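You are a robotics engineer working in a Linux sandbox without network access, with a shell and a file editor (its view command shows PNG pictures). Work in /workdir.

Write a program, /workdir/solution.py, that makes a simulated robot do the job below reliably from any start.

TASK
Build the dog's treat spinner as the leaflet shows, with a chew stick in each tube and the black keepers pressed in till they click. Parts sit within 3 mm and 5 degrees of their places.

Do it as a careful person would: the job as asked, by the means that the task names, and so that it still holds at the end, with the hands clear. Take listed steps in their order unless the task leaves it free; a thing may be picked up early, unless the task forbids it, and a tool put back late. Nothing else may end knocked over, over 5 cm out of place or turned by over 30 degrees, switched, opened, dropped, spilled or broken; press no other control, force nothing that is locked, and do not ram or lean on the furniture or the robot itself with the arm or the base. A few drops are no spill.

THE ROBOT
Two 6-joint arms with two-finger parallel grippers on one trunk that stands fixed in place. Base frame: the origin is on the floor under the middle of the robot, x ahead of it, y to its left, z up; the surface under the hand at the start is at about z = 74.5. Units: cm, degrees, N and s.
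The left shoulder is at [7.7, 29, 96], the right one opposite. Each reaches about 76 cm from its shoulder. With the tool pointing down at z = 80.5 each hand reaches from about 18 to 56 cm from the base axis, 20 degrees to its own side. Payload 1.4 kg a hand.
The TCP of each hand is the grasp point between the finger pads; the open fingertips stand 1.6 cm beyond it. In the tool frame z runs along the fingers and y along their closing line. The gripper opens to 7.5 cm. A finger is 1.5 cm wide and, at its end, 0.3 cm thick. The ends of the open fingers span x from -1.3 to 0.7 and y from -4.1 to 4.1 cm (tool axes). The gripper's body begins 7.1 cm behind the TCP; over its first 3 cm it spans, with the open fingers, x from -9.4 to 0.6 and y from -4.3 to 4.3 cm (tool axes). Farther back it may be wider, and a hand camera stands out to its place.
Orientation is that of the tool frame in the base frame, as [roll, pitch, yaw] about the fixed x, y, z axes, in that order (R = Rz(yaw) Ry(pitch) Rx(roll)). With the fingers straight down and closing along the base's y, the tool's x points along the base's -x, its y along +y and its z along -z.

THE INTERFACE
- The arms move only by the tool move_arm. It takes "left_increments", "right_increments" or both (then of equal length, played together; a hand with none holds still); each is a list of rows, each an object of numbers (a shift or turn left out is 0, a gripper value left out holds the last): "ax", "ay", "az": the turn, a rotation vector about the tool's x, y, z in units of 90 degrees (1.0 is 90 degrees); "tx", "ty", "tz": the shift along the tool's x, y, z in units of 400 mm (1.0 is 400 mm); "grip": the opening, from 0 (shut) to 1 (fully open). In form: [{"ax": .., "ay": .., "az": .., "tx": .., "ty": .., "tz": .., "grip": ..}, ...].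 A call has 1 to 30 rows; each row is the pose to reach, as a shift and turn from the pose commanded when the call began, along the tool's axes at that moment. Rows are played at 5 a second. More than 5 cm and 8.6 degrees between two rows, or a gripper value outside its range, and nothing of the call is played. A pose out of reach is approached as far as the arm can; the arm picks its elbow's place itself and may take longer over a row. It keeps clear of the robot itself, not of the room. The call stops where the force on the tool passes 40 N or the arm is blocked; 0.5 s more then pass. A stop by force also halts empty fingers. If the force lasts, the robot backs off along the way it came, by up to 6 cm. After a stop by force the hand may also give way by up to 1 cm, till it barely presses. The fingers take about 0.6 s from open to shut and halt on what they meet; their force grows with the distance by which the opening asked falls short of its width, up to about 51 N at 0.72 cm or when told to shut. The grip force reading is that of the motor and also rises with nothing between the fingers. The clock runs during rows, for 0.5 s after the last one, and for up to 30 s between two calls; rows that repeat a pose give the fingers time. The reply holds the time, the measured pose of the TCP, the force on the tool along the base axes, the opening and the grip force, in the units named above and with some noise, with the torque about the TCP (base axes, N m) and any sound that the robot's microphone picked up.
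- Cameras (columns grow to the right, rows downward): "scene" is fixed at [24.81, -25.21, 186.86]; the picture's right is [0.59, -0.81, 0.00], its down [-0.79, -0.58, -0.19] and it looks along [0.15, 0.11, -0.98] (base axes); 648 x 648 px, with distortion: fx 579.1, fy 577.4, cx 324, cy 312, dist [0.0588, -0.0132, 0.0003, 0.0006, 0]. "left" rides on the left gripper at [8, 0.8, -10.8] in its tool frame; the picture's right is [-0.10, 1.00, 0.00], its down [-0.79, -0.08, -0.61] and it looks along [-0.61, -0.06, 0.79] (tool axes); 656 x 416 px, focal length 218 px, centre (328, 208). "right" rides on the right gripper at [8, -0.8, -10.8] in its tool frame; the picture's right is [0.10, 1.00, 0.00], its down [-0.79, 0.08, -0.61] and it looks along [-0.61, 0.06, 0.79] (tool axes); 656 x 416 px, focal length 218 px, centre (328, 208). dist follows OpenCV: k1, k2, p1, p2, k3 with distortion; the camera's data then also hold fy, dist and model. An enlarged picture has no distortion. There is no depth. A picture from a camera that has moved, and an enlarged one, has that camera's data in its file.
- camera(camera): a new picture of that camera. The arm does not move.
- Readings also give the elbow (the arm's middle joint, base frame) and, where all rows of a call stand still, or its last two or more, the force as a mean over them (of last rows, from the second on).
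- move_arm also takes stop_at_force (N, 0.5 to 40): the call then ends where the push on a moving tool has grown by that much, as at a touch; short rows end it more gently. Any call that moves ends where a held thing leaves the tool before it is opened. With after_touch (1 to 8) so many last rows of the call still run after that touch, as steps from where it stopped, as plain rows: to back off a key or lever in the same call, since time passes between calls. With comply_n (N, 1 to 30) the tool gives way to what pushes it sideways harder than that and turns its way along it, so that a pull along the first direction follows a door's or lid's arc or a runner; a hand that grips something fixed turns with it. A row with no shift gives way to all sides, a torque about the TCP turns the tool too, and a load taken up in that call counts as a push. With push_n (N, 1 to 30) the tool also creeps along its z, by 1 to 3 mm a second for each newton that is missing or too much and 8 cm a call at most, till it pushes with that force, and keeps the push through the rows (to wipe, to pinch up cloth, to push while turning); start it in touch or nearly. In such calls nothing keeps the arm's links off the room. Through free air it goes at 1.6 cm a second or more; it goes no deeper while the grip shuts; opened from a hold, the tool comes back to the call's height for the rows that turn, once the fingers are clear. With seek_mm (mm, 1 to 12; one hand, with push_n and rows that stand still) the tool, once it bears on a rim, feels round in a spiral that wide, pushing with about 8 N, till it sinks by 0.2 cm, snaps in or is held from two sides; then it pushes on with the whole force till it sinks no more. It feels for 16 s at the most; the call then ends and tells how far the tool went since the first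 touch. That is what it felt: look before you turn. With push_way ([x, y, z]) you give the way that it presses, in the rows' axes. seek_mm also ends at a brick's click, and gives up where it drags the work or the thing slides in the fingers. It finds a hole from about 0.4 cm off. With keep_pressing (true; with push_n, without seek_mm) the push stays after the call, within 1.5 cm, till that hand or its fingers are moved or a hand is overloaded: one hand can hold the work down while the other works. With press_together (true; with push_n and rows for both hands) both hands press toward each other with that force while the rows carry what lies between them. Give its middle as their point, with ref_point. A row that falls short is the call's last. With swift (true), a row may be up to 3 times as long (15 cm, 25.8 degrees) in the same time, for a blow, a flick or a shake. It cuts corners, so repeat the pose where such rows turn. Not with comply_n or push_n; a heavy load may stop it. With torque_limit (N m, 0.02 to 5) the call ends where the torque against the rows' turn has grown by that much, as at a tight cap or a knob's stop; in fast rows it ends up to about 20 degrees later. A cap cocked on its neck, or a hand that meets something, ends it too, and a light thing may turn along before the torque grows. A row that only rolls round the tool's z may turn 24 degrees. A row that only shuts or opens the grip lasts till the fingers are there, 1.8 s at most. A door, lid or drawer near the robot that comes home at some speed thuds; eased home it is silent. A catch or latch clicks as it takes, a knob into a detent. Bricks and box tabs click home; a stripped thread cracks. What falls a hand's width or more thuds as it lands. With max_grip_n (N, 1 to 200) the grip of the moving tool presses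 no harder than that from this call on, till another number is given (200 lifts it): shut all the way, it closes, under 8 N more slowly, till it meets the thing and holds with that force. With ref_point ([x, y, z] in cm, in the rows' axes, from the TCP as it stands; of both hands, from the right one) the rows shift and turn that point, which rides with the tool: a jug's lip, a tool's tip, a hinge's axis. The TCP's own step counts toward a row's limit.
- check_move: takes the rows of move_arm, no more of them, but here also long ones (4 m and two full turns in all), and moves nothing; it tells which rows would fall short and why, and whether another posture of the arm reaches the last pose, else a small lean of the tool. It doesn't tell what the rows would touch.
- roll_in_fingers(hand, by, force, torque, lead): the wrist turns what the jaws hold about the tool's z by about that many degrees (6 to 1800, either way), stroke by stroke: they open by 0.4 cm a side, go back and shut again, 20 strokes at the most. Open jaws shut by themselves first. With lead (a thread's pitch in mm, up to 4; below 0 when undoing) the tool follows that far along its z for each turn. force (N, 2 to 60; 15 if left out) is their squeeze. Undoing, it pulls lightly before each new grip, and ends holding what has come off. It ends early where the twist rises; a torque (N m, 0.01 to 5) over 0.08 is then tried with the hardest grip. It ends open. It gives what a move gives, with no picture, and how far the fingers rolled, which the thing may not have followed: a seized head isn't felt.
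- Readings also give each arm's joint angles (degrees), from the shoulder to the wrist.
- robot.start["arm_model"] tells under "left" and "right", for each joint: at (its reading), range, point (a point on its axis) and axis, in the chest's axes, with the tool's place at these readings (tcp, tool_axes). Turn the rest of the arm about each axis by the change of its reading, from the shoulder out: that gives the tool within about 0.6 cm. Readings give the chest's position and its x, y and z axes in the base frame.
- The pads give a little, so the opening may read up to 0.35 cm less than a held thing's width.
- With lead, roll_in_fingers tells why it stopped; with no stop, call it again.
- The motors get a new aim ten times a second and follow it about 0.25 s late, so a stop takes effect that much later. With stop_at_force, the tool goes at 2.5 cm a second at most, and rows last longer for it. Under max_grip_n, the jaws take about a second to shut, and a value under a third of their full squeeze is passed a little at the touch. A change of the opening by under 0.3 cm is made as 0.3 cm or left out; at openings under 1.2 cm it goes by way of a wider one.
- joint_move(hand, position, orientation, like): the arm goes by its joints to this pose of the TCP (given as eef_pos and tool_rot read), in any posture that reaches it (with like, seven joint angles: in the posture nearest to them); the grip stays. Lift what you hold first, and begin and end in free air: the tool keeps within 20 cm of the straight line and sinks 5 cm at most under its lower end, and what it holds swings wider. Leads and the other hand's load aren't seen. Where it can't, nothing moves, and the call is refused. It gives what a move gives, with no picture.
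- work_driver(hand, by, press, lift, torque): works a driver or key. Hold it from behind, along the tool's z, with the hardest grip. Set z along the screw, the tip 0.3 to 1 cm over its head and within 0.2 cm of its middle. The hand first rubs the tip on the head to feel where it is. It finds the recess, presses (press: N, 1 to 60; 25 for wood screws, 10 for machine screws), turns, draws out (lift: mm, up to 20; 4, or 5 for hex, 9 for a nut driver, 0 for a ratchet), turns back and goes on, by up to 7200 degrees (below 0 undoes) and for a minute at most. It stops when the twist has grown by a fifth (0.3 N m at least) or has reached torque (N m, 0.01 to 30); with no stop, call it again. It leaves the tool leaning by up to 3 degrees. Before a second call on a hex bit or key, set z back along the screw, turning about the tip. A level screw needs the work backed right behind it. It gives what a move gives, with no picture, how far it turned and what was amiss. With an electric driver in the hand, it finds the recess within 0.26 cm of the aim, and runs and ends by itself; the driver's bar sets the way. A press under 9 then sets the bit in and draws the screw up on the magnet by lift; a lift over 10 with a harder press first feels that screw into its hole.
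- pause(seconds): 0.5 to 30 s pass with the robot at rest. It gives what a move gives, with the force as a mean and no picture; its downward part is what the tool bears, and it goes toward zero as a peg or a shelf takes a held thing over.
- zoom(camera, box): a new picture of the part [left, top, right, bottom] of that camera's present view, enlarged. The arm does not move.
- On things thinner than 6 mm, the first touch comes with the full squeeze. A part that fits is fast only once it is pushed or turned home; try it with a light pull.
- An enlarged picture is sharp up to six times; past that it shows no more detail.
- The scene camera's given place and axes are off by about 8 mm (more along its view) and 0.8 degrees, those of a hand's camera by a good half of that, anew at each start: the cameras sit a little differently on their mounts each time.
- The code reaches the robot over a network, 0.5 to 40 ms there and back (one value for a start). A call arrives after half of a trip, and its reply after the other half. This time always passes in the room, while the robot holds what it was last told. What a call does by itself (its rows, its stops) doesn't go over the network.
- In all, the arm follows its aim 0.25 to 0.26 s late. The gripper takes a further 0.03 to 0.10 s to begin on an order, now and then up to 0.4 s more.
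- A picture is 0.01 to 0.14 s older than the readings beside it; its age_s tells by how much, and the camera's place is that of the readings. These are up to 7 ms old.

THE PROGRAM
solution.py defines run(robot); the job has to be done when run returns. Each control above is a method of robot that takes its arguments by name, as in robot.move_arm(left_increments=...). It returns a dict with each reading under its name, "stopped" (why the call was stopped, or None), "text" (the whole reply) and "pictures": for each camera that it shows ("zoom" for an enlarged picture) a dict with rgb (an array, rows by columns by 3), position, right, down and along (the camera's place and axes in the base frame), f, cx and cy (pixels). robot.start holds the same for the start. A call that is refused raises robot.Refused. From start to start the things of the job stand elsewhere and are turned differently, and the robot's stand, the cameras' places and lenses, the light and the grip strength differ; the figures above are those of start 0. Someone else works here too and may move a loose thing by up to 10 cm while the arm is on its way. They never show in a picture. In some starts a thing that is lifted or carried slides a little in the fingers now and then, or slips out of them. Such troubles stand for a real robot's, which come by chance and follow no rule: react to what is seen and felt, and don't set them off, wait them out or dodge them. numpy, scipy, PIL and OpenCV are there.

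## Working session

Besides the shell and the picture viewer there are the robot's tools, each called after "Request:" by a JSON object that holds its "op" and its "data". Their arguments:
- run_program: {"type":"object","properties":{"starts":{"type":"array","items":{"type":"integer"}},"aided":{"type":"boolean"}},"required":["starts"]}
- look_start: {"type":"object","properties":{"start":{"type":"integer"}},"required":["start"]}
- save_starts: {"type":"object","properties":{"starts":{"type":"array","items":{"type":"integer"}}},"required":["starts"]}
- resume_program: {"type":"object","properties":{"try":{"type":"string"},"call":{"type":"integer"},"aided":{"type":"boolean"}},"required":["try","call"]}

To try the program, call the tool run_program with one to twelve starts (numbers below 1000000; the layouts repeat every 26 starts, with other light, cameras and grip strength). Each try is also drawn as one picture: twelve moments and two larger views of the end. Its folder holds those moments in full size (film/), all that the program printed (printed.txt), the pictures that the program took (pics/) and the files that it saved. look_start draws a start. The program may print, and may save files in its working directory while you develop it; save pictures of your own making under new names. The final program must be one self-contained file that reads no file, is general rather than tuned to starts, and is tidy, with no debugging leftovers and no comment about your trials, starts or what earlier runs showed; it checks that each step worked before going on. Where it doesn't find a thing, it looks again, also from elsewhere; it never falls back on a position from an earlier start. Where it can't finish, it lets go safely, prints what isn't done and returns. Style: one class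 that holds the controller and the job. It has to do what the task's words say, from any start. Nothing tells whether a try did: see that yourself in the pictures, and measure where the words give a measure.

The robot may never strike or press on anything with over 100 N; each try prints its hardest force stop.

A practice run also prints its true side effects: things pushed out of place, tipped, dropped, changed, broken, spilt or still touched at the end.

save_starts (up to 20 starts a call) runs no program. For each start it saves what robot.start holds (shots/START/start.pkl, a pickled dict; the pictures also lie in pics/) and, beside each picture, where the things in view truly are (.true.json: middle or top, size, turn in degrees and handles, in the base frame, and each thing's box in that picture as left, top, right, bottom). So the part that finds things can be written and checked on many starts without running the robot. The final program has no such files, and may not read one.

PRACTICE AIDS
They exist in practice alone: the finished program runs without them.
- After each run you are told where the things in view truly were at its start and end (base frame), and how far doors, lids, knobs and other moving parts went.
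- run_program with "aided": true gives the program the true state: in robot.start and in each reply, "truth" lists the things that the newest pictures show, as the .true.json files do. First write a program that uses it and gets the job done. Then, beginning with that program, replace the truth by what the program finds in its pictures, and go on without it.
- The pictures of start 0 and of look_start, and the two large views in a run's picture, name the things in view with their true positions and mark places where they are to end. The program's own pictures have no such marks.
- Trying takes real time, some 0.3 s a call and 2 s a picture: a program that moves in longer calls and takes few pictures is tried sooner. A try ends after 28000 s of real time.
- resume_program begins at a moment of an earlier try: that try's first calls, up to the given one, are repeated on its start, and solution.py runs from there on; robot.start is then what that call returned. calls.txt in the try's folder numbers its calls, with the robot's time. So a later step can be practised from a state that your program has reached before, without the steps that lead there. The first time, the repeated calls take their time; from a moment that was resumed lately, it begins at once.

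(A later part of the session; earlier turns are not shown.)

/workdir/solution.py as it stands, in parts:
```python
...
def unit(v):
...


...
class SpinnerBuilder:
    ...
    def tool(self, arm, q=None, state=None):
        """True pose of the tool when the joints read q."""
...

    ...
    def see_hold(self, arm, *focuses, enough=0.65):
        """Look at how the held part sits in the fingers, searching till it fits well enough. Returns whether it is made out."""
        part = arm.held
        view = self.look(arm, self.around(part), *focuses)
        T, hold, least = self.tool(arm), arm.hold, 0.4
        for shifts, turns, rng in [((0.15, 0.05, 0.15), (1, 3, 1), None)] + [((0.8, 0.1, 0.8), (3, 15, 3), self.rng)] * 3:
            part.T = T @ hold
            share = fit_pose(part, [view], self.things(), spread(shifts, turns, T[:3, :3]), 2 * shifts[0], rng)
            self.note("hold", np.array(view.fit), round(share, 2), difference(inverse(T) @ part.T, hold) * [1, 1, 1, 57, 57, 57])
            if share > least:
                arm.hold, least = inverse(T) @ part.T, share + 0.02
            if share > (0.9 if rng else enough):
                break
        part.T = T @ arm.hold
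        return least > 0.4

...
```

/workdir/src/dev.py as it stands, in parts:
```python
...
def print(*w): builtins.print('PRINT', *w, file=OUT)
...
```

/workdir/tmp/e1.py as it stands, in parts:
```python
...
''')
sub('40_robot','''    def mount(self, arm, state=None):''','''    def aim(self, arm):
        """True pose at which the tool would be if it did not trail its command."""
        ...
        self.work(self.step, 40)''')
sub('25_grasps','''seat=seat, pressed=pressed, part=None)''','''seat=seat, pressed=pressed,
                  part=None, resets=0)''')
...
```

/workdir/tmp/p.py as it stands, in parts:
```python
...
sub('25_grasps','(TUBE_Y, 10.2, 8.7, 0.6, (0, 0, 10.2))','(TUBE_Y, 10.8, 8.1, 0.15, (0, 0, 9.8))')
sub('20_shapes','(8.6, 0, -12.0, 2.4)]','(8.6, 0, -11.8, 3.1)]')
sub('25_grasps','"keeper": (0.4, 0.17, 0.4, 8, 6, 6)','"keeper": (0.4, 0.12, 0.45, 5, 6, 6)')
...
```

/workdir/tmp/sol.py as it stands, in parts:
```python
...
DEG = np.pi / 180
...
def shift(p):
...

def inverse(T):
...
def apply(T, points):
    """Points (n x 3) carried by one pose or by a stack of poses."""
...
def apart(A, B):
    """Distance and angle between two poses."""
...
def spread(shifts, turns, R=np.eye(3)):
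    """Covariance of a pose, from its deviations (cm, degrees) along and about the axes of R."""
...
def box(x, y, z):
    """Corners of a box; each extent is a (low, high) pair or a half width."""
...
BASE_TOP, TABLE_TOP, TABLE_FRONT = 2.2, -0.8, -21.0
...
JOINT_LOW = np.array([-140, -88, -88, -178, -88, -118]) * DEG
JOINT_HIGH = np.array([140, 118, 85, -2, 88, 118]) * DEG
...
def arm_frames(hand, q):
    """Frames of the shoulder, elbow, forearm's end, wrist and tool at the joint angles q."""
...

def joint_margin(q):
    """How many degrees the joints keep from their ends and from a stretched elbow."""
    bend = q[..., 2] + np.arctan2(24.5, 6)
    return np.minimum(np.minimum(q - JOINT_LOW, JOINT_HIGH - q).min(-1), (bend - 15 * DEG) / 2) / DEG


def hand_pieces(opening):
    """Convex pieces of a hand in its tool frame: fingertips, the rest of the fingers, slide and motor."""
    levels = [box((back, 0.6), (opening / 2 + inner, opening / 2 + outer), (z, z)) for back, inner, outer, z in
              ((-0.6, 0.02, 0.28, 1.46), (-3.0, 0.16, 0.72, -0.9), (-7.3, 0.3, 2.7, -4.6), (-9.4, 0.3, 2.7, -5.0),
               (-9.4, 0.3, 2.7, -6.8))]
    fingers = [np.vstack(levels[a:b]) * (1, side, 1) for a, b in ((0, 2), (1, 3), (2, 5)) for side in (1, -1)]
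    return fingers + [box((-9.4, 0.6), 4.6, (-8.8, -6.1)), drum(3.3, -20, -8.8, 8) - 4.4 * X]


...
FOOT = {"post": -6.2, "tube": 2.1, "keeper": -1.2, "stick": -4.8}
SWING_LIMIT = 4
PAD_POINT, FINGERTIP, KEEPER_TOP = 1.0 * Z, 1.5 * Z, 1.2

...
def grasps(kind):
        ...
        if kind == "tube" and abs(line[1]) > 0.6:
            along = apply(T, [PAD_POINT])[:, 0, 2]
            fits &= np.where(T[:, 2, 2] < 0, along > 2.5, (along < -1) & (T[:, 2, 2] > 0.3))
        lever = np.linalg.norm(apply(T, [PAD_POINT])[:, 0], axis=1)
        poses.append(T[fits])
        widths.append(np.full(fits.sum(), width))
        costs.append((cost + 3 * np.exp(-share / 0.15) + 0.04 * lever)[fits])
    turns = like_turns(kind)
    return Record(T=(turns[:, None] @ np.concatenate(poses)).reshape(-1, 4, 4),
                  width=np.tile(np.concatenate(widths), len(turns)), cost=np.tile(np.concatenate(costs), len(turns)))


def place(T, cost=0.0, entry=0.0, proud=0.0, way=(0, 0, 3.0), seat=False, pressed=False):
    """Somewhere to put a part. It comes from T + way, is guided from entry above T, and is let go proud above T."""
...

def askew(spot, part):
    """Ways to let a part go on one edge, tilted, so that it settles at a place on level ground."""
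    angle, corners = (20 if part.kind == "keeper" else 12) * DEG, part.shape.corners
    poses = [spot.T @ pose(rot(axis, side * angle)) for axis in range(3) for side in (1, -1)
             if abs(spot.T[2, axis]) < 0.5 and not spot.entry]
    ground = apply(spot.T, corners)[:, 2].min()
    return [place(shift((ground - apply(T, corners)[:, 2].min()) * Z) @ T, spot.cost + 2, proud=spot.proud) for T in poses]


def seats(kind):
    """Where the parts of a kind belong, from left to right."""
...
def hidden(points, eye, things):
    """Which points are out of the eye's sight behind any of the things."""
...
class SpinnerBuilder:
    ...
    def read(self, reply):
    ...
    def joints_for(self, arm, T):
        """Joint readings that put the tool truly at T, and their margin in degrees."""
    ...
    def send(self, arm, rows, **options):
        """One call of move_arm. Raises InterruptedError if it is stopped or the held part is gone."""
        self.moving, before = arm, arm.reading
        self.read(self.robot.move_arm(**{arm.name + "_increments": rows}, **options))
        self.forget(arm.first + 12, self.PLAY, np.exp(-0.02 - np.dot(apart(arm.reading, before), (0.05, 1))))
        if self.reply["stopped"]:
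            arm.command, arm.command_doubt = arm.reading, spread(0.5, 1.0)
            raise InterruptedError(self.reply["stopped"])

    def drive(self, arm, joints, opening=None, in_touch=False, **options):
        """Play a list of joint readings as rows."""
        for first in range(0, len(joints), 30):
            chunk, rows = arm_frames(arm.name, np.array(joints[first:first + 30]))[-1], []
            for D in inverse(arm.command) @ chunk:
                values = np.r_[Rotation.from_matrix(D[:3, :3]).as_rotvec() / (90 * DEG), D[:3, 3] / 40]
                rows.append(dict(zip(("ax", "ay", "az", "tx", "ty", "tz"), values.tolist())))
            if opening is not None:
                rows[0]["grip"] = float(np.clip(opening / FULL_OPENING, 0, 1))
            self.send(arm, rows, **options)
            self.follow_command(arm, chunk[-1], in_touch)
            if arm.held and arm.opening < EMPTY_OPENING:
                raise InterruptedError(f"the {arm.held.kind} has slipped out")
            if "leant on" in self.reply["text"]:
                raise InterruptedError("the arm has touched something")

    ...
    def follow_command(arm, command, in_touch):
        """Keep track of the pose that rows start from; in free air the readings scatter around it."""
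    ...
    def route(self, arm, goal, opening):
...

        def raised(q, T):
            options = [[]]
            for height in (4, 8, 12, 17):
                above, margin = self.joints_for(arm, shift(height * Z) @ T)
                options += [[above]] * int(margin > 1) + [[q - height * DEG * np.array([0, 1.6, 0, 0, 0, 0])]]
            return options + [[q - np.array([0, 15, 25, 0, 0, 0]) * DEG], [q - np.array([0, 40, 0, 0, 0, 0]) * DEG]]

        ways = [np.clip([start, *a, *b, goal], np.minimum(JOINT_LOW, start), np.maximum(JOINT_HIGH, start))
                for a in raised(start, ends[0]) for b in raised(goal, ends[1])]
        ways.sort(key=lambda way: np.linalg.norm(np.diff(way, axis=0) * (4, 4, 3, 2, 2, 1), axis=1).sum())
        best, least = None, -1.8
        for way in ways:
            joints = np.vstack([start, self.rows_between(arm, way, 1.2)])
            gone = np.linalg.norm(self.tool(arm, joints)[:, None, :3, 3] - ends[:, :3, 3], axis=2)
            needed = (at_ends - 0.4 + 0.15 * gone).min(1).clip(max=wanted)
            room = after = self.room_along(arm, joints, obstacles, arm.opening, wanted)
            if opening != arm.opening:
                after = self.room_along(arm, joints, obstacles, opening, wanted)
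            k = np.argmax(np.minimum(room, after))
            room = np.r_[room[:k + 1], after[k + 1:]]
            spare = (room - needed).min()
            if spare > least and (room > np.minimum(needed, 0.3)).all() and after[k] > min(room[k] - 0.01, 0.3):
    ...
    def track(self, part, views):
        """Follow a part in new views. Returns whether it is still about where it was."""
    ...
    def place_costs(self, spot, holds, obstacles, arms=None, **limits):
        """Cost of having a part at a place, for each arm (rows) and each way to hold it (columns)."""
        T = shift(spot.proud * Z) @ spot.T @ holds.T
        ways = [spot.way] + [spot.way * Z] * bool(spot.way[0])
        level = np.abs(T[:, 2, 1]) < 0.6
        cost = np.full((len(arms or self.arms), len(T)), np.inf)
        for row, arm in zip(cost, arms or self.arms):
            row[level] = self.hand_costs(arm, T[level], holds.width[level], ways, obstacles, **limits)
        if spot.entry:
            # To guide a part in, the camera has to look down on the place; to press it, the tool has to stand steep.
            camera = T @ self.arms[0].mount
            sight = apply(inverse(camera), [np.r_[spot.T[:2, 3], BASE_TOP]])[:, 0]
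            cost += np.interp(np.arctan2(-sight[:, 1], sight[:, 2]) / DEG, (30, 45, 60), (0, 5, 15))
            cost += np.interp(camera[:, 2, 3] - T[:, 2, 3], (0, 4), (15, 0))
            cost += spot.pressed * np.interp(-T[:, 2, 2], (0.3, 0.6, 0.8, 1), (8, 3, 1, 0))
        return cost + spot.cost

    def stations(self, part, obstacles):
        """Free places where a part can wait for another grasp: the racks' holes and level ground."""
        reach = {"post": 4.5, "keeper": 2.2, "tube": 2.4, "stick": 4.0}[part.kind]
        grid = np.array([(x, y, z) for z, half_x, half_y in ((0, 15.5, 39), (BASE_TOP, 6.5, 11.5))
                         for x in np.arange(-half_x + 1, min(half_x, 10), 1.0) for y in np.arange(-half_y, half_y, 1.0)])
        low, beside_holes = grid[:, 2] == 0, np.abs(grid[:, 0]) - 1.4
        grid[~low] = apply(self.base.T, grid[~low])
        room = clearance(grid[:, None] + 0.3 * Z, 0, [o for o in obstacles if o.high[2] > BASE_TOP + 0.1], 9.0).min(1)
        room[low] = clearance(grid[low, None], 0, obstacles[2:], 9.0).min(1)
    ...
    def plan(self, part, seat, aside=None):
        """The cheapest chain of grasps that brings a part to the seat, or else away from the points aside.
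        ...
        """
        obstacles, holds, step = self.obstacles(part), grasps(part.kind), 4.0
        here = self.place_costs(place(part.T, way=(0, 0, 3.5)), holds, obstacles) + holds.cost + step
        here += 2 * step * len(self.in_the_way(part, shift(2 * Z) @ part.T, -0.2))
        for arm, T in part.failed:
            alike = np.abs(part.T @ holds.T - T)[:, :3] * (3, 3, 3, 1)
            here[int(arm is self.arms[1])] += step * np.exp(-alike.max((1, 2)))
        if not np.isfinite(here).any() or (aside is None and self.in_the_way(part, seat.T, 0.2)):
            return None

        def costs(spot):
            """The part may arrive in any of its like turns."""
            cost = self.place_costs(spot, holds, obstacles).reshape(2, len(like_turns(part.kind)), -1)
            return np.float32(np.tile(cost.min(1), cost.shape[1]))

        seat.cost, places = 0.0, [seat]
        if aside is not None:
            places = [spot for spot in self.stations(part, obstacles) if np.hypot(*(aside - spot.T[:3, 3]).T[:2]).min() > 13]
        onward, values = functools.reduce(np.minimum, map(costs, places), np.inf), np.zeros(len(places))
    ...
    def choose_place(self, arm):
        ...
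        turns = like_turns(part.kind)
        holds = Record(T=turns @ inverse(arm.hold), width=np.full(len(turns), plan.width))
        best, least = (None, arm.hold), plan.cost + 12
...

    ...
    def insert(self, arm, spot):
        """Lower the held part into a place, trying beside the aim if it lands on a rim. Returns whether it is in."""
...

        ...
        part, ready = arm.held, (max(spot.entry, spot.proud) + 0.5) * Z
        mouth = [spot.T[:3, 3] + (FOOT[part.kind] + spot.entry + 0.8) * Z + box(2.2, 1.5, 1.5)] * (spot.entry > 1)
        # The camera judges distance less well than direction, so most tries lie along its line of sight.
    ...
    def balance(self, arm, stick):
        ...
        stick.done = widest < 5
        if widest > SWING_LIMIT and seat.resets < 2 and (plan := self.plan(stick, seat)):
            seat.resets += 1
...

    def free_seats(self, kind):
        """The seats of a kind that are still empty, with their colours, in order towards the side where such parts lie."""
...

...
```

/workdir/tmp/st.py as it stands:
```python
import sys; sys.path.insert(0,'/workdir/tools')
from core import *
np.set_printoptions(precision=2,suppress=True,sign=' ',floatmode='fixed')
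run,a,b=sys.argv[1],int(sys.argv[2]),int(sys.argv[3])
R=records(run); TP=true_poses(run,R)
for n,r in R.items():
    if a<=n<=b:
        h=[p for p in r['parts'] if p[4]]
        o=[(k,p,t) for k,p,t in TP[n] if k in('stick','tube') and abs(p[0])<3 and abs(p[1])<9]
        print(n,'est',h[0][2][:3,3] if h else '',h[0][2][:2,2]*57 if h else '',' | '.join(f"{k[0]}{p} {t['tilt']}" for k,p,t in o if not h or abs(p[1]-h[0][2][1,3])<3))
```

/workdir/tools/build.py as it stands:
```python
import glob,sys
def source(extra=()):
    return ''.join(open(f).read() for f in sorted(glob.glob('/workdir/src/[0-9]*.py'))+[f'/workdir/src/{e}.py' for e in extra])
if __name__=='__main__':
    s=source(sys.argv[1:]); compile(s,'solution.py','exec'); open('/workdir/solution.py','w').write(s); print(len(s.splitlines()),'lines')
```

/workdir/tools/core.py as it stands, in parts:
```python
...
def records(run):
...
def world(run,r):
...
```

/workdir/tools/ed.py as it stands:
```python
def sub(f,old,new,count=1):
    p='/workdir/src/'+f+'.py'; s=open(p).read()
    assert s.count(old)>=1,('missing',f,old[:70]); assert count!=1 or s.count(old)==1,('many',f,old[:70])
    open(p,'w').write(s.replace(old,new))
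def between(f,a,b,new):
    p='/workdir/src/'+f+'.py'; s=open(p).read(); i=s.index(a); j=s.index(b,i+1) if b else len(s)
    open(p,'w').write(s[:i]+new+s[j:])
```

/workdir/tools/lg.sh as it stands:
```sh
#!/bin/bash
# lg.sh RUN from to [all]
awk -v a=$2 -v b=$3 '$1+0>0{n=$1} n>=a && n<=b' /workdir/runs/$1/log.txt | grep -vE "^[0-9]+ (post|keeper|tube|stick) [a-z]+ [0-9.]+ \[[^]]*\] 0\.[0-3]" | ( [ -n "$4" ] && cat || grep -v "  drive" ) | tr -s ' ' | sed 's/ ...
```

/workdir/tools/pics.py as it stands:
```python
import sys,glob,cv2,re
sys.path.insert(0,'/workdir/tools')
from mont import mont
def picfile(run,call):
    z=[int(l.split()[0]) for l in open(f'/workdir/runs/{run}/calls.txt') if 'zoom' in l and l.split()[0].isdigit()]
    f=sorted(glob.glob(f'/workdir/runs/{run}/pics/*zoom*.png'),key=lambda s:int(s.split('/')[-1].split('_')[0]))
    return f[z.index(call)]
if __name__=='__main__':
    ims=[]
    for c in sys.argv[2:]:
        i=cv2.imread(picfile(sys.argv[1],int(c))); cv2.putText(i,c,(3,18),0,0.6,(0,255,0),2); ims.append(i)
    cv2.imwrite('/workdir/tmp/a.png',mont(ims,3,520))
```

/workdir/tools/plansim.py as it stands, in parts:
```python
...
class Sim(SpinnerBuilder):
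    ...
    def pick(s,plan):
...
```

View /workdir/tmp/b.png

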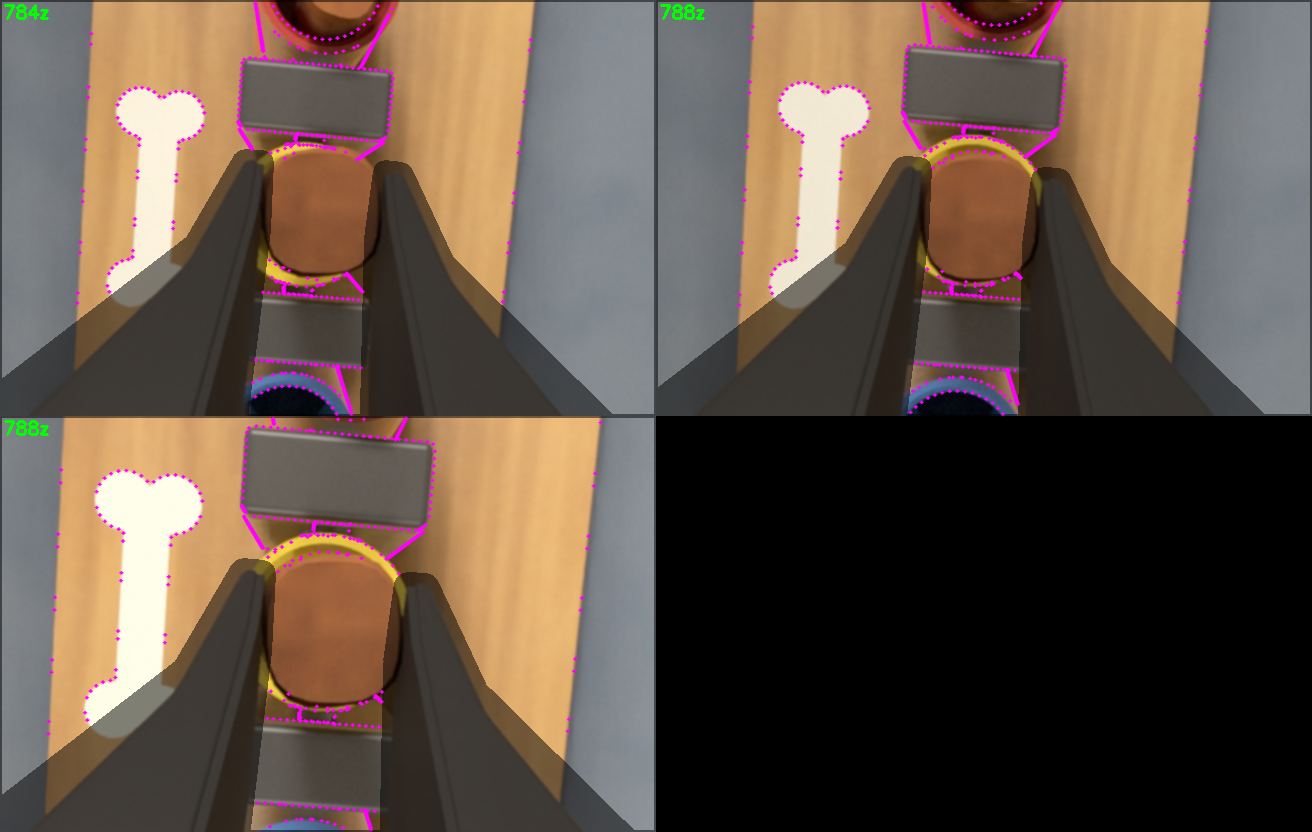

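View /workdir/tmp/a.png

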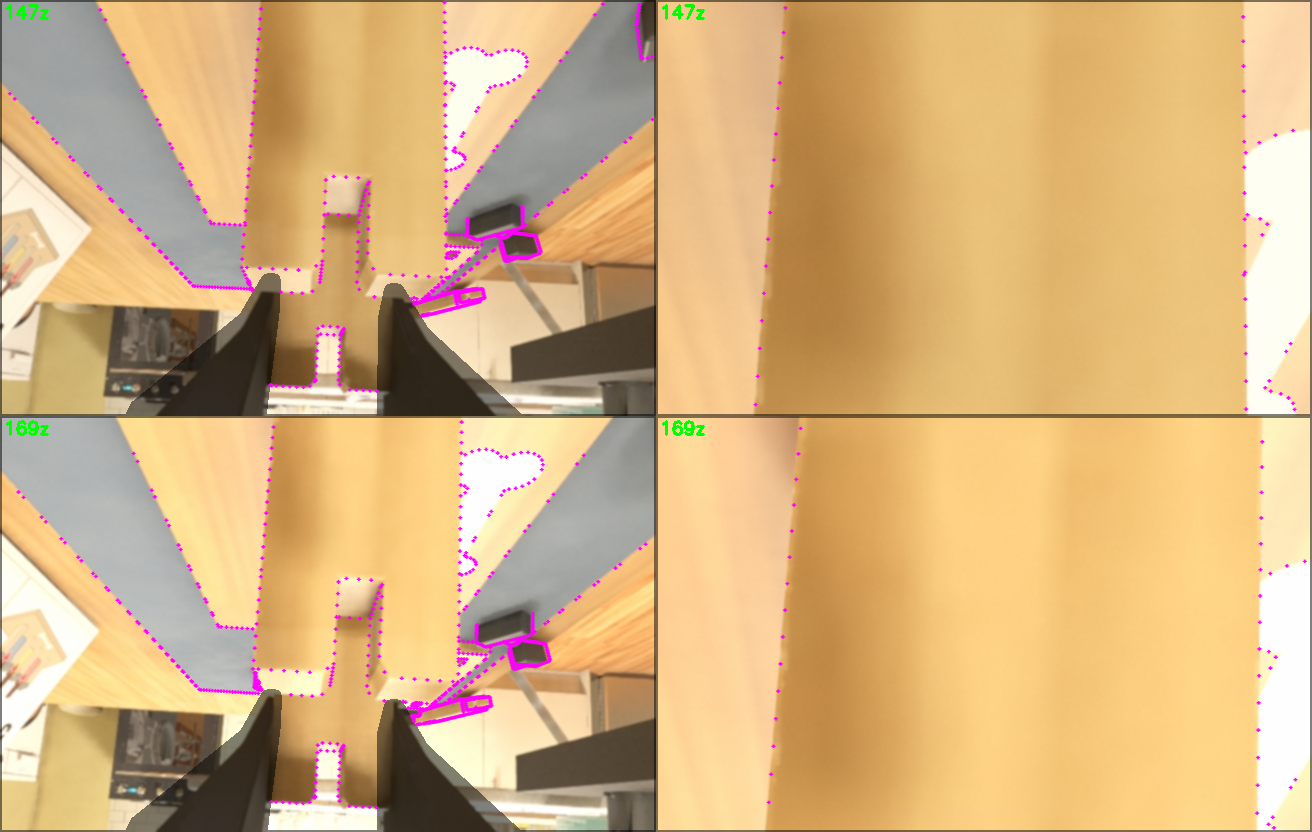

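```bash
cd /workdir && python3 tmp/st.py 021_start12 858 895 | cut -c1-150; grep -E "put True.*10.8" runs/021_start1[0125]/log.txt | cut -c1-140; tools/lg.sh 021_start12 849 876 | grep -E "PLAN|hold|track"; python3 tmp/st.py 021_start11 990 1020 | cut -c1-150;  tools/lg.sh 021_start11 985 1014 | grep -E "PLAN|hold|track"
```

```text
858 est [-12.44 -21.00   8.15] [-0.83  0.57] 
861 est [-0.22 -6.38 20.70] [ 0.39  0.12] s[-0.41 -6.41 20.60] 3 | t[-0.01 -6.31  9.30] 0
865 est [-0.10 -6.31 19.38] [ 0.14 -0.07] s[-0.22 -6.41 19.30] 3 | t[-0.02 -6.31  9.30] 0
876 est [-0.01 -6.13 11.11] [-0.07 -0.13] s[-0.12 -6.21 11.00] 2 | t[-0.02 -6.31  9.30] 0
879 est [-0.01 -6.13 11.13] [-0.03 -0.14] s[-0.12 -6.21 11.00] 2 | t[-0.02 -6.31  9.30] 0
882 est [-0.19 -6.15 10.95] [ 0.17 -0.17] s[-0.32 -6.21 10.80] 2 | t[-0.02 -6.31  9.30] 0
885 est [ 0.03 -6.20 11.09] [-0.03 -0.24] s[-0.12 -6.31 11.00] 2 | t[-0.02 -6.31  9.30] 0
892 est   t[-0.02  6.19  9.30] 1 | s[-0.32 -6.21 10.80] 7 | t[-0.02 -0.01  9.30] 0 | s[  0.08   6.09  10.80] 1 | t[ 0.18 -6.31  9.40] 6 | s[ 0.08 -0.2
895 est   t[-0.02  6.19  9.30] 1 | s[-0.32 -6.21 10.80] 4 | t[-0.02 -0.01  9.30] 1 | s[  0.08   6.09  10.80] 1 | t[ 0.18 -6.31  9.40] 4 | s[ 0.08 -0.2
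runs/021_start10/log.txt:595 put True [-0.12  6.15 10.8 ] [0. 0. 1.] tool z [ 0.5  -0.13 -0.86]
runs/021_start10/log.txt:642 put True [-0.09 -0.05 10.8 ] [0. 0. 1.] tool z [ 0.46 -0.45 -0.77]
runs/021_start10/log.txt:697 put True [-0.03 -6.24 10.8 ] [0. 0. 1.] tool z [ 0.55  0.32 -0.77]
runs/021_start11/log.txt:900 put True [-0.04  6.16 10.8 ] [0. 0. 1.] tool z [ 0.43  0.24 -0.87]
runs/021_start11/log.txt:947 put True [-0.   -0.03 10.8 ] [0. 0. 1.] tool z [ 0.35  0.34 -0.87]
runs/021_start11/log.txt:994 put True [ 0.01 -6.21 10.8 ] [0. 0. 1.] tool z [ 0.13  0.49 -0.86]
runs/021_start11/log.txt:1037 put True [ 0.15 -6.2  10.8 ] [0. 0. 1.] tool z [ 0.48  0.13 -0.87]
runs/021_start12/log.txt:766 put True [-0.01  6.19 10.8 ] [0. 0. 1.] tool z [ 0.45  0.45 -0.77]
runs/021_start12/log.txt:808 put True [-0.    0.01 10.8 ] [0. 0. 1.] tool z [ 0.    0.51 -0.86]
runs/021_start12/log.txt:858 put True [-0.01 -6.2  10.8 ] [0. 0. 1.] tool z [-0.    0.5  -0.87]
runs/021_start15/log.txt:729 put True [ 0.05  6.21 10.8 ] [0. 0. 1.] tool z [ 0.01  0.46 -0.89]
runs/021_start15/log.txt:780 put True [-0.02 -0.01 10.8 ] [0. 0. 1.] tool z [ 0.    0.51 -0.86]
runs/021_start15/log.txt:835 put True [-0.03 -6.22 10.8 ] [0. 0. 1.] tool z [ 0.35 -0.35 -0.87]
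849 PLAN stick right 5.6 2.0 [-12.47 -21.05 4.77] z [0.01 0.49 -0.87] x [-0.01 0.87 0.49] [[0. 0. 4.2]]
852 track stick 0.85 [0.05 -0.04 -0. -0.17 -0.06 -0.02]
858 hold [0.94 0.92] 0.7 [0.03 0. 0.02 -0.02 0.03 -0.01]
861 hold [0.92 0.87] 0.66 [0.02 0. 0.01 -0.02 0.17 -0.01]
865 hold [0.93 0.94] 0.78 [0. 0. -0. -0.01 0.05 -0.01]
876 hold [0.91 0.92] 0.59 [0. 0. -0. 0.01 0.03 0.]
994 est [-12.77 -35.15   8.16] [ 0.14  0.92] 
998 est [-0.09 -6.32 20.69] [-1.06 -0.48] t[ 0.01 -6.21  9.30] 0 | s[-0.09 -6.41 20.80] 0
1002 est [ 0.03 -6.20 19.59] [-0.15  0.03] t[ 0.01 -6.21  9.30] 0 | s[ 0.01 -6.21 19.70] 1
1014 est [-0.07 -6.15 11.32] [-0.19  0.11] t[-0.04 -6.17  9.30] 0 | s[-0.14 -6.17 11.40] 1
1020 est   t[-0.01  6.22  9.30] 1 | s[  0.09   0.02  10.80] 1 | t[-0.01  0.02  9.30] 1 | s[  0.09   6.22  10.80] 1 | t[ 0.09 -6.18  9.30] 2 | s[-0.11 
985 PLAN stick right 5.7 2.0 [-12.58 -35.1 4.77] z [-0.13 -0.5 -0.85] x [-0.22 -0.83 0.52] [[0. 0. 4.2]]
988 track stick 0.82 [-0.01 0.01 -0. 0.03 0.07 -0.03]
994 hold [0.94 0.] 0.69 [-0.09 -0. -0.06 0. -0.65 -0.01]
998 hold [0.91 0.9] 0.65 [0.01 -0. 0. -0.01 -0.06 -0.]
1002 hold [0.92 0.91] 0.79 [0. -0. -0. -0.01 -0.03 -0.01]
1014 hold [0.92 0.94] 0.6 [0. -0. -0. -0. 0.08 -0.]
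```

```bash
cd /workdir && cat > tmp/hops.py <<'E'
import sys; sys.path.insert(0,'/workdir/tools')
from core import *
rows=[]
for pat in sys.argv[2:]:
 for d in sorted(glob.glob(f'/workdir/runs/{pat}*')):
  run=d.split('/')[-1]; R=records(run); L=open(d+'/log.txt').read().splitlines(); kind=None; cur=None
  for i,l in enumerate(L):
    w=l.split()
    if len(w)<2: continue
    if w[1]=='PLAN': kind=w[2]; cur=None
    if w[1]=='put':
        cur=None
        if kind==sys.argv[1] and w[2]=='True': cur=[run[:3]+'_'+run.split('start')[1],w[0],0]; rows.append(cur)
    if cur and w[1]=='sink' and L[i-2].split()[1]!='sink':
        cur[2]+=1
        if cur[2]==1:
            r=R[max(k for k in R if k<int(w[0]))]; b,arm=world(run,r); C=r['T'][:3,3]; p=arm.held
            if p is None: rows.pop(); cur=None; continue
            seat=min(b.seats[kind],key=lambda s:abs(s.T[1,3]-p.T[1,3])); m=seat.T[:3,3]+(FOOT[kind]+seat.entry+0.8)*Z
            cur+=[round(np.hypot(*(C-m)[:2]),1),(C-m).round(0),hidden(np.array([m+a*X for a in(-1.2,0,1.2)]),C,[q for q in b.parts if q is not p]).sum(),round(arm.opening,1)]
for r in sorted(rows,key=lambda r:r[3] if len(r)>3 else 0):
    if len(r)>3: print(*r,end=' ; ')
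E
python3 tmp/hops.py post 019 020 021 | tr -s ' ' | sed 's/\[ /[/g; s/\. / /g; s/\.\]/]/g'
```

```text
021_15 51 1 0.5 [-0 0 24] 0 3.9 ; 021_14 74 3 1.0 [-1 -1 26] 0 3.9 ; 021_15 235 1 1.5 [-1 1 20] 0 3.9 ; 020_13 390 1 1.9 [-1 2 19] 0 3.9 ; 020_5 158 1 1.9 [-0 2 19] 0 3.9 ; 021_10 93 1 2.0 [-1 2 23] 0 3.9 ; 021_12 54 1 2.1 [-1 -2 26] 0 3.9 ; 020_4 52 1 2.2 [-1 -2 25] 0 4.0 ; 020_4 185 1 2.3 [-1 2 21] 0 3.9 ; 021_11 73 1 2.3 [-1 -2 21] 0 3.9 ; 020_13 93 1 2.4 [-1 -2 19] 0 3.9 ; 020_8 77 1 2.6 [-0 -3 22] 0 3.9 ; 020_9 115 1 3.2 [-1 -3 23] 0 3.9 ; 020_8 251 1 3.9 [-1 4 24] 0 3.9 ; 021_12 201 1 4.1 [-0 4 19] 0 3.9 ; 021_12 146 1 4.3 [-0 4 21] 0 3.9 ; 020_8 108 1 4.4 [-1 4 20] 0 3.9 ; 021_10 155 1 4.4 [-1 4 20] 0 3.9 ; 021_10 125 1 4.5 [-0 4 20] 0 3.9 ; 020_4 238 1 4.7 [-1 5 20] 0 3.9 ; 019_21 314 1 5.6 [-0 6 22] 0 3.9 ; 021_10 185 1 6.7 [-1 7 20] 0 3.9 ; 020_5 188 1 6.8 [-0 7 21] 0 3.9 ; 020_8 138 1 7.1 [-1 7 20] 0 3.9 ; 020_9 369 1 7.3 [-1 7 20] 0 3.9 ; 019_19 279 1 9.2 [-1 9 22] 0 3.9 ; 019_24 162 1 9.4 [-1 9 22] 0 3.9 ; 021_15 81 1 12.6 [0 -13 14] 3 3.9 ; 020_13 259 5 12.8 [1 13 12] 0 3.9 ; 020_5 93 1 12.8 [1 -13 12] 0 3.9 ; 019_21 129 2 13.1 [0 13 5] 0 3.9 ; 019_2 66 1 13.2 [1 -13 3] 0 3.9 ; 020_13 154 1 13.2 [1 -13 11] 3 3.9 ; 020_4 112 3 13.7 [1 14 15] 0 3.9 ; 021_11 414 1 13.7 [1 14 11] 0 3.9 ; 021_14 246 2 13.8 [-14 1 11] 0 1.7 ; 021_15 164 2 14.0 [1 14 11] 0 3.9 ; 019_19 66 1 14.1 [-5 -13 9] 0 4.3 ; 019_24 43 1 14.3 [-14 -1 12] 0 1.8 ; 019_19 140 1 14.4 [1 14 6] 0 3.9 ; 019_21 197 1 14.4 [0 14 4] 0 3.9 ; 019_2 280 1 14.5 [-14 1 13] 0 1.7 ; 020_5 125 1 14.5 [-15 0 12] 0 1.7 ; 021_14 161 1 14.5 [-14 1 9] 0 1.7 ; 020_9 147 1 14.6 [1 15 5] 0 3.9 ; 021_12 114 1 14.6 [-15 1 9] 0 1.7 ; 020_9 234 1 14.7 [-15 1 10] 0 1.7 ; 019_2 194 1 14.8 [-15 1 10] 0 1.7 ; 019_21 98 1 14.8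 [-5 -14 9] 0 4.3 ; 019_2 129 1 14.9 [-15 1 10] 0 1.7 ; 021_11 330 1 15.0 [-15 -1 14] 0 1.7 ; 019_24 104 1 15.3 [-15 1 10] 0 1.7 ; 021_11 140 12 15.3 [1 -15 13] 3 4.0 ; 019_19 203 1 15.4 [-15 1 10] 0 1.7 ; 019_24 242 11 15.6 [-16 1 15] 0 1.8 ; 
```

```bash
cd /workdir && cat > tmp/e2.py <<'E'
import sys; sys.path.insert(0,'/workdir/tools')
from ed import *
between('20_shapes','def joint_margin(q):','def hand_pieces','''def wrist_reach(q):
    """How far the wrist stands out from the shoulder's upright axis; it must not pass through that axis."""
    lean, elbow, pitch = np.moveaxis(np.cumsum(q[..., 1:4], -1), -1, 0)
    return 2 + 26.4 * np.sin(lean) + 24.5 * np.cos(elbow) + 6 * np.sin(elbow) - 7.4 * np.sin(pitch)


def joint_margin(q):
    """How many degrees the joints keep from their ends, from a stretched elbow and from a wrist over the shoulder."""
    bend = (q[..., 2] + np.arctan2(24.5, 6)) / DEG
    ends = np.minimum(q - JOINT_LOW, JOINT_HIGH - q).min(-1) / DEG
    return np.minimum(np.minimum(ends, (bend - 15) / 2), 2 * (wrist_reach(q) - 5))


''')
between('40_robot','        def raised(q, T):','        ways = [np.clip','''        def raised(q, T):
            above, margin = self.joints_for(arm, np.array([*shift(np.outer((4, 8, 12, 17), Z)) @ T, T @ shift(-8 * Z)]))
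            folds = np.array([(6, 0), (13, 0), (19, 0), (27, 0), (15, 25), (40, 0)]) * DEG
            folded = q - np.pad(folds, ((0, 0), (1, 3)))
            return [[]] + [[corner] for corner in (*above[margin > 1], *folded[wrist_reach(folded) > 8])]

''')
sub('40_robot','''            self.follow_command(arm, chunk[-1], in_touch)
''','''            if np.dot(apart(arm.reading, chunk[-1]), (1, 10)) > 6:
                self.halted(arm, "the arm has fallen short")
            self.follow_command(arm, chunk[-1], in_touch)
''')
sub('40_robot','''            arm.command, arm.command_doubt = arm.reading, spread(0.5, 1.0)
            raise InterruptedError(self.reply["stopped"])
''','''            self.halted(arm, self.reply["stopped"])

    @staticmethod
    def halted(arm, reason):
        """Break off after a stop, which leaves the arm's command about where the arm is."""
        arm.command, arm.command_doubt = arm.reading, spread(0.5, 1.0)
        raise InterruptedError(reason)
''')
between('70_plan','        if spot.entry:\n            # To guide','    def stations','''        if spot.entry:
            k = np.flatnonzero(np.isfinite(cost).any(0))
            cost[:, k] += self.guiding_costs(spot, holds.kind, T[k])
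        return cost + spot.cost

    def guiding_costs(self, spot, kind, T):
        """To guide a part in, the camera has to look down on the place unhindered; to press it, the tool has to stand steep."""
        camera, mouth = T @ self.arms[0].mount, mouth_of(spot, kind)
        sight = apply(inverse(camera), [np.r_[mouth[:2], BASE_TOP]])[:, 0]
        eyes, built = camera[:, :3, 3], [part for part in self.parts if part.seat]
        return (np.interp(np.arctan2(-sight[:, 1], sight[:, 2]) / DEG, (30, 45, 60), (0, 5, 15))
                + np.interp(eyes[:, 2] - T[:, 2, 3], (0, 4), (15, 0)) + 4 * hidden(eyes, mouth, built)
                + np.interp(np.hypot(*(eyes - mouth).T[:2]), (5, 12), VIEW_COSTS.get(kind, (0, 0)))
                + spot.pressed * np.interp(-T[:, 2, 2], (0.3, 0.6, 0.8, 1), (8, 3, 1, 0)))

''')
sub('70_plan','''holds = Record(T=turns @ inverse(arm.hold)''','''holds = Record(kind=part.kind, T=turns @ inverse(arm.hold)''')
sub('25_grasps','''    return Record(T=(turns[:, None]''','''    return Record(kind=kind, T=(turns[:, None]''')
sub('25_grasps','''SWING_LIMIT = 4
''','''# Costs of watching a part go in from above and from the side: the one shows its place better, the other its tilt.
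VIEW_COSTS = {"post": (0, 1.5), "stick": (4, 0)}
SWING_LIMIT = 4
''')
sub('25_grasps','''def askew(spot, part):''','''def mouth_of(spot, kind):
    """A point just above the opening through which a part enters its place."""
    return spot.T[:3, 3] + (FOOT[kind] + spot.entry + 0.8) * Z


def askew(spot, part):''')
sub('80_act','''[spot.T[:3, 3] + (FOOT[part.kind] + spot.entry + 0.8) * Z + box(2.2, 1.5, 1.5)]''','''[mouth_of(spot, part.kind) + box(2.2, 1.5, 1.5)]''')
between('90_job','        if widest > SWING_LIMIT','    def free_seats','''        if widest > SWING_LIMIT and seat.resets < 2:
            seat.resets += 1
            seat.on_base = shift(-0.04 * np.mean(angles) * X) @ seat.on_base
            stick.seat, stick.checked, seat.part = None, False, None
            if self.track(stick, [view]) and (plan := self.plan(stick, seat)):
                self.pick(plan)

''')
sub('70_plan','''        return None
    def plan_top_press''','''        return None

    def plan_top_press''')
E
python3 tmp/e2.py && python3 tools/build.py dev && cat tools/plansim.py && python3 - <<'E'
import sys; sys.path.insert(0,'/workdir/tools')
from core import *
q=np.random.default_rng(0).uniform(JOINT_LOW,JOINT_HIGH,(5,6)); F=arm_frames('left',q)
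print(wrist_reach(q), np.hypot(*(F[3][:,:2,3]-(6,30)).T), np.hypot(*((F[4][:,:3,3]-F[4][:,:3,:3]@(4.4,0,16.63))[:,:2]-(6,30)).T))
E
```

```text
1973 lines
"""planner-level rehearsal on the 26 layouts"""
import sys,time; sys.path.insert(0,'/workdir/tools')
from core import *
np.set_printoptions(precision=1,suppress=True)
FIX=[Record(shape=SHAPES[k],T=np.eye(4)) for k in ('board','base')]
def true_parts(n,rng):
    c=np.r_[centre(n),75.3]; out=[]; cols=list(rng.permutation(KIT['tube']))
    for t in things(n):
        if t['name'] not in KIND: continue
        kind=KIND[t['name']]; p=np.array(t['centre'])-c; tilt=t['tilt']; yaw=t.get('yaw') or 0
        flip=np.pi*rng.integers(2)
        if tilt<10 or tilt>170: R=rot(2,(yaw+90*(kind!='tube' or 1))*DEG)@rot(0,np.pi*(tilt>90))
        else:
            h=np.ptp(t['foot_top_z']); RR=[rot(2,yaw*DEG+f)@rot(1,tilt*DEG)@rot(2,a*DEG) for a in range(0,180,3) for f in (flip,flip+np.pi)]
            def bad(R): return abs(np.abs(R[2])@np.ptp(SHAPES[kind].corners,axis=0)-h)+max(0,overlap(Record(shape=SHAPES[kind],T=pose(R,p)),FIX)+0.2)+0.1*min(abs(R[2,0]),abs(R[2,1]))+0.01*abs(R[2,1 if kind=='tube' else 0])
            R=min(RR,key=bad)
        out.append(Record(kind=kind,colour=cols.pop() if kind=='tube' else KIT[kind][0],shape=SHAPES[kind],T=pose(R,p),seat=None,done=False,checked=False,failed=[],lying=False))
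    return out
class Sim(SpinnerBuilder):
    def __init__(s,n,seed):
        super().__init__(Fake(n)); s.state[:2]=centre(n); rng=np.random.default_rng(seed*100+n); s.log=[]
        P=true_parts(n,rng); s.parts=[p for p in P if not p.lying]
        for p in P:
            if p.lying:
                for _ in range(50):
                    p.T[:3,:3]=rot(2,rng.uniform(0,6.3))@(rot(0,90*DEG) if p.kind in('post','keeper') else rot(1,90*DEG))
                    if overlap(p,s.things())<-0.2: break
                s.parts.append(p)
        for a in s.arms: a.q=REST[a.name]
    def pick(s,plan):
        arm,part=plan.arm,plan.part; arm.held,arm.hold,arm.plan=part,inverse(plan.grasp),plan
        spot,_=s.choose_place(arm); arm.held=None
        T=spot.T.copy(); tag=''
        k=np.argmax(np.abs(T[2,:3]))
        if abs(T[2,k])<0.99:
            v=np.cross(T[:3,k]*np.sign(T[2,k]),Z); T=twist(np.r_[0,0,0,unit(v)*np.arcsin(np.linalg.norm(v))],T[:3,3])@T
            T[2,3]+=apply(spot.T,part.shape.corners)[:,2].min()-apply(T,part.shape.corners)[:,2].min(); tag='~'
        part.T=T
        s.log.append(f'{part.kind[0]}{plan.cost:.0f}{tag}'+('.' if spot.seat else '>'))
        if spot.seat: part.seat,spot.part,part.done,part.checked=spot,part,True,True
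    def search_around(s,m): pass
    def survey(s): s.surveys+=1
    def push(s,part):
        c=s.plan_push(part); s.log.append(f'[{"PUSH" if c else "STUCK"} {part.kind}{part.T[:3,3]}]')
        if c: part.T=c[3]
if __name__=='__main__':
    seed=int(sys.argv[1])
    for n in map(int,sys.argv[2:]):
        s=Sim(n,seed); t=time.time()
        for _ in range(120):
            if not s.step() or s.stalls>14: break
        print(n,centre(n),len(s.parts),'left',sum(not p.seat for p in s.parts),''.join(s.log).replace('.',' ',0),'%.0fs'%(time.time()-t),flush=True)
[-34.39  33.94 -11.48  -8.26   2.85] [34.39 33.94 11.48  8.26  2.85] [34.39 33.94 11.48  8.26  2.85]
```

```bash
cd /workdir && cat > tmp/e3.py <<'E'
import sys; sys.path.insert(0,'/workdir/tools')
from ed import *
sub('40_robot','''            if np.dot(apart(arm.reading, chunk[-1]), (1, 10)) > 6:''','''            if not in_touch and np.dot(apart(arm.reading, chunk[-1]), (1, 10)) > 6:''')
sub('40_robot','''            folded = q - np.pad(folds, ((0, 0), (1, 3)))
            return [[]] + [[corner] for corner in (*above[margin > 1], *folded[wrist_reach(folded) > 8])]
''','''            return [[]] + [[corner] for corner in (*above[margin > 1], *(q - np.pad(folds, ((0, 0), (1, 3)))))]
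''')
sub('40_robot','''            gone = np.linalg.norm(''','''            if wrist_reach(joints).min() < min(wrist_reach(start), wrist_reach(goal), 9) - 1:
                continue
            gone = np.linalg.norm(''')
E
python3 tmp/e3.py && python3 tools/build.py dev && (timeout 500 python3 tools/plansim.py 1 0 3 6 9 12 15 18 21 24 > tmp/p1.txt 2>&1 & timeout 500 python3 tools/plansim.py 1 1 2 5 8 11 14 17 20 > tmp/p2.txt 2>&1; wait; cat tmp/p1.txt tmp/p2.txt)
```

```text
1974 lines
0 [50.7 -7.5] 14 left 0 p9>p4.p10.p14>p7.p6.t9>t5.t4.t4.k6.k21>k17>k6.k18>k14>k8.k13>k7.s9.s6.s6. 63s
3 [45.7  7.5] 14 left 0 p11>p6.p9>p5.p12.p4.t8.t5.t4.k12>k6.k16>k11.k16>k11.k12>k7.s5.s6.s6. 59s
6 [50.7 -2.5] 14 left 0 p9>p4.p19>p14>p8.p10>p6.[PUSH post[-10.9   5.7   0.9]]p9>p5.t5.t5.t9>t4.k7.k14>k8.k18>k13.k11>k7.s11.s7.s6. 58s
9 [55.7 -7.5] 14 left 0 p9>p4.p31>p27>p22.p26>p22>p10.p12>p7.t12.t6.t5.k8.k23>k19>k8.k23>k19.[PUSH keeper[ 0.4 38.3  0.9]]k12>k7.s11.s11.s7. 76s
12 [50.7 -2.5] 14 left 0 p9>p4.p14>p8.p9.p9>p5.t6.t5.t4.k11>k6.k19>k15>k8.k18>k14.k12>k7.s11.s7.s6. 65s
15 [50.7 -7.5] 14 left 0 p4.p8.p19>p14>p7.p10>p5.t5.t9>t4.t4.k7.k21>k17>k6.k15>k7.k12>k7.s9.s6.s6. 44s
18 [50.7 -2.5] 14 left 0 p9>p5.p19>p15>p8.p11>p7.p15>p4.t5.t5.t9>t4.k8.k8.k14.k12>k7.s11.s7.s6. 43s
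1 [50.7  2.5] 14 left 0 p5.p11>p7.p9>p5.p9>p4.t8>t4.t9>t5.t5.k11>k6.k15.k16>k12.k12>k7.s7.s11.s7. 53s
2 [60.7  2.5] 14 left 0 p28>p23.p23>p11.[PUSH post[ 3.9 38.9  0.9]]p27>p22>p17>p10.[PUSH post[-5.2 17.   1.8]]p24>p19>p15>p7.t15>t11.t20.t20.k43>k38.k31>k18.k19>k15>k9.k18>k13>k7.s21.s27.s21. 145s
5 [50.7 -2.5] 14 left 0 p4.p8.p6.p9>p5.t5.t5.t14>t9>t4.k11>k7.k19>k14>k7.k18>k13.k11>k7.s11.s7.s6. 41s
8 [55.7  7.5] 14 left 0 p6.p5.p9>p4.[PUSH post[ 5.  41.1  0.9]]p12>p7.t9>t5.t6.t10.k11>k7.k18>k13.k18>k13.k12>k7.s7.s11.s19>s11. 46s
11 [ 50.7 -12.5] 14 left 0 p9>p4.p15>p11.p15>p7.p14>p7.t4.t4.t14>t9>t4.k7.k12>k5.k13>k7.k18>k13>k7.s6.s6.s5. 56s
14 [50.7 -7.5] 14 left 0 p9>p4.p19.p18>p13.p10>p5.t10>t5.t4.t4.k11>k7.k21>k17>k6.k19>k14>k8.[PUSH keeper[ 0.3 35.   0.9]]k8.s9.s6.s6. 50s
17 [50.7 -7.5] 14 left 0 p5.p11.p7.p10>p5.t5.t4.t4.k7.k21>k17>k6.k14>k8.k12>k7.s9.s6.s6. 66s
```

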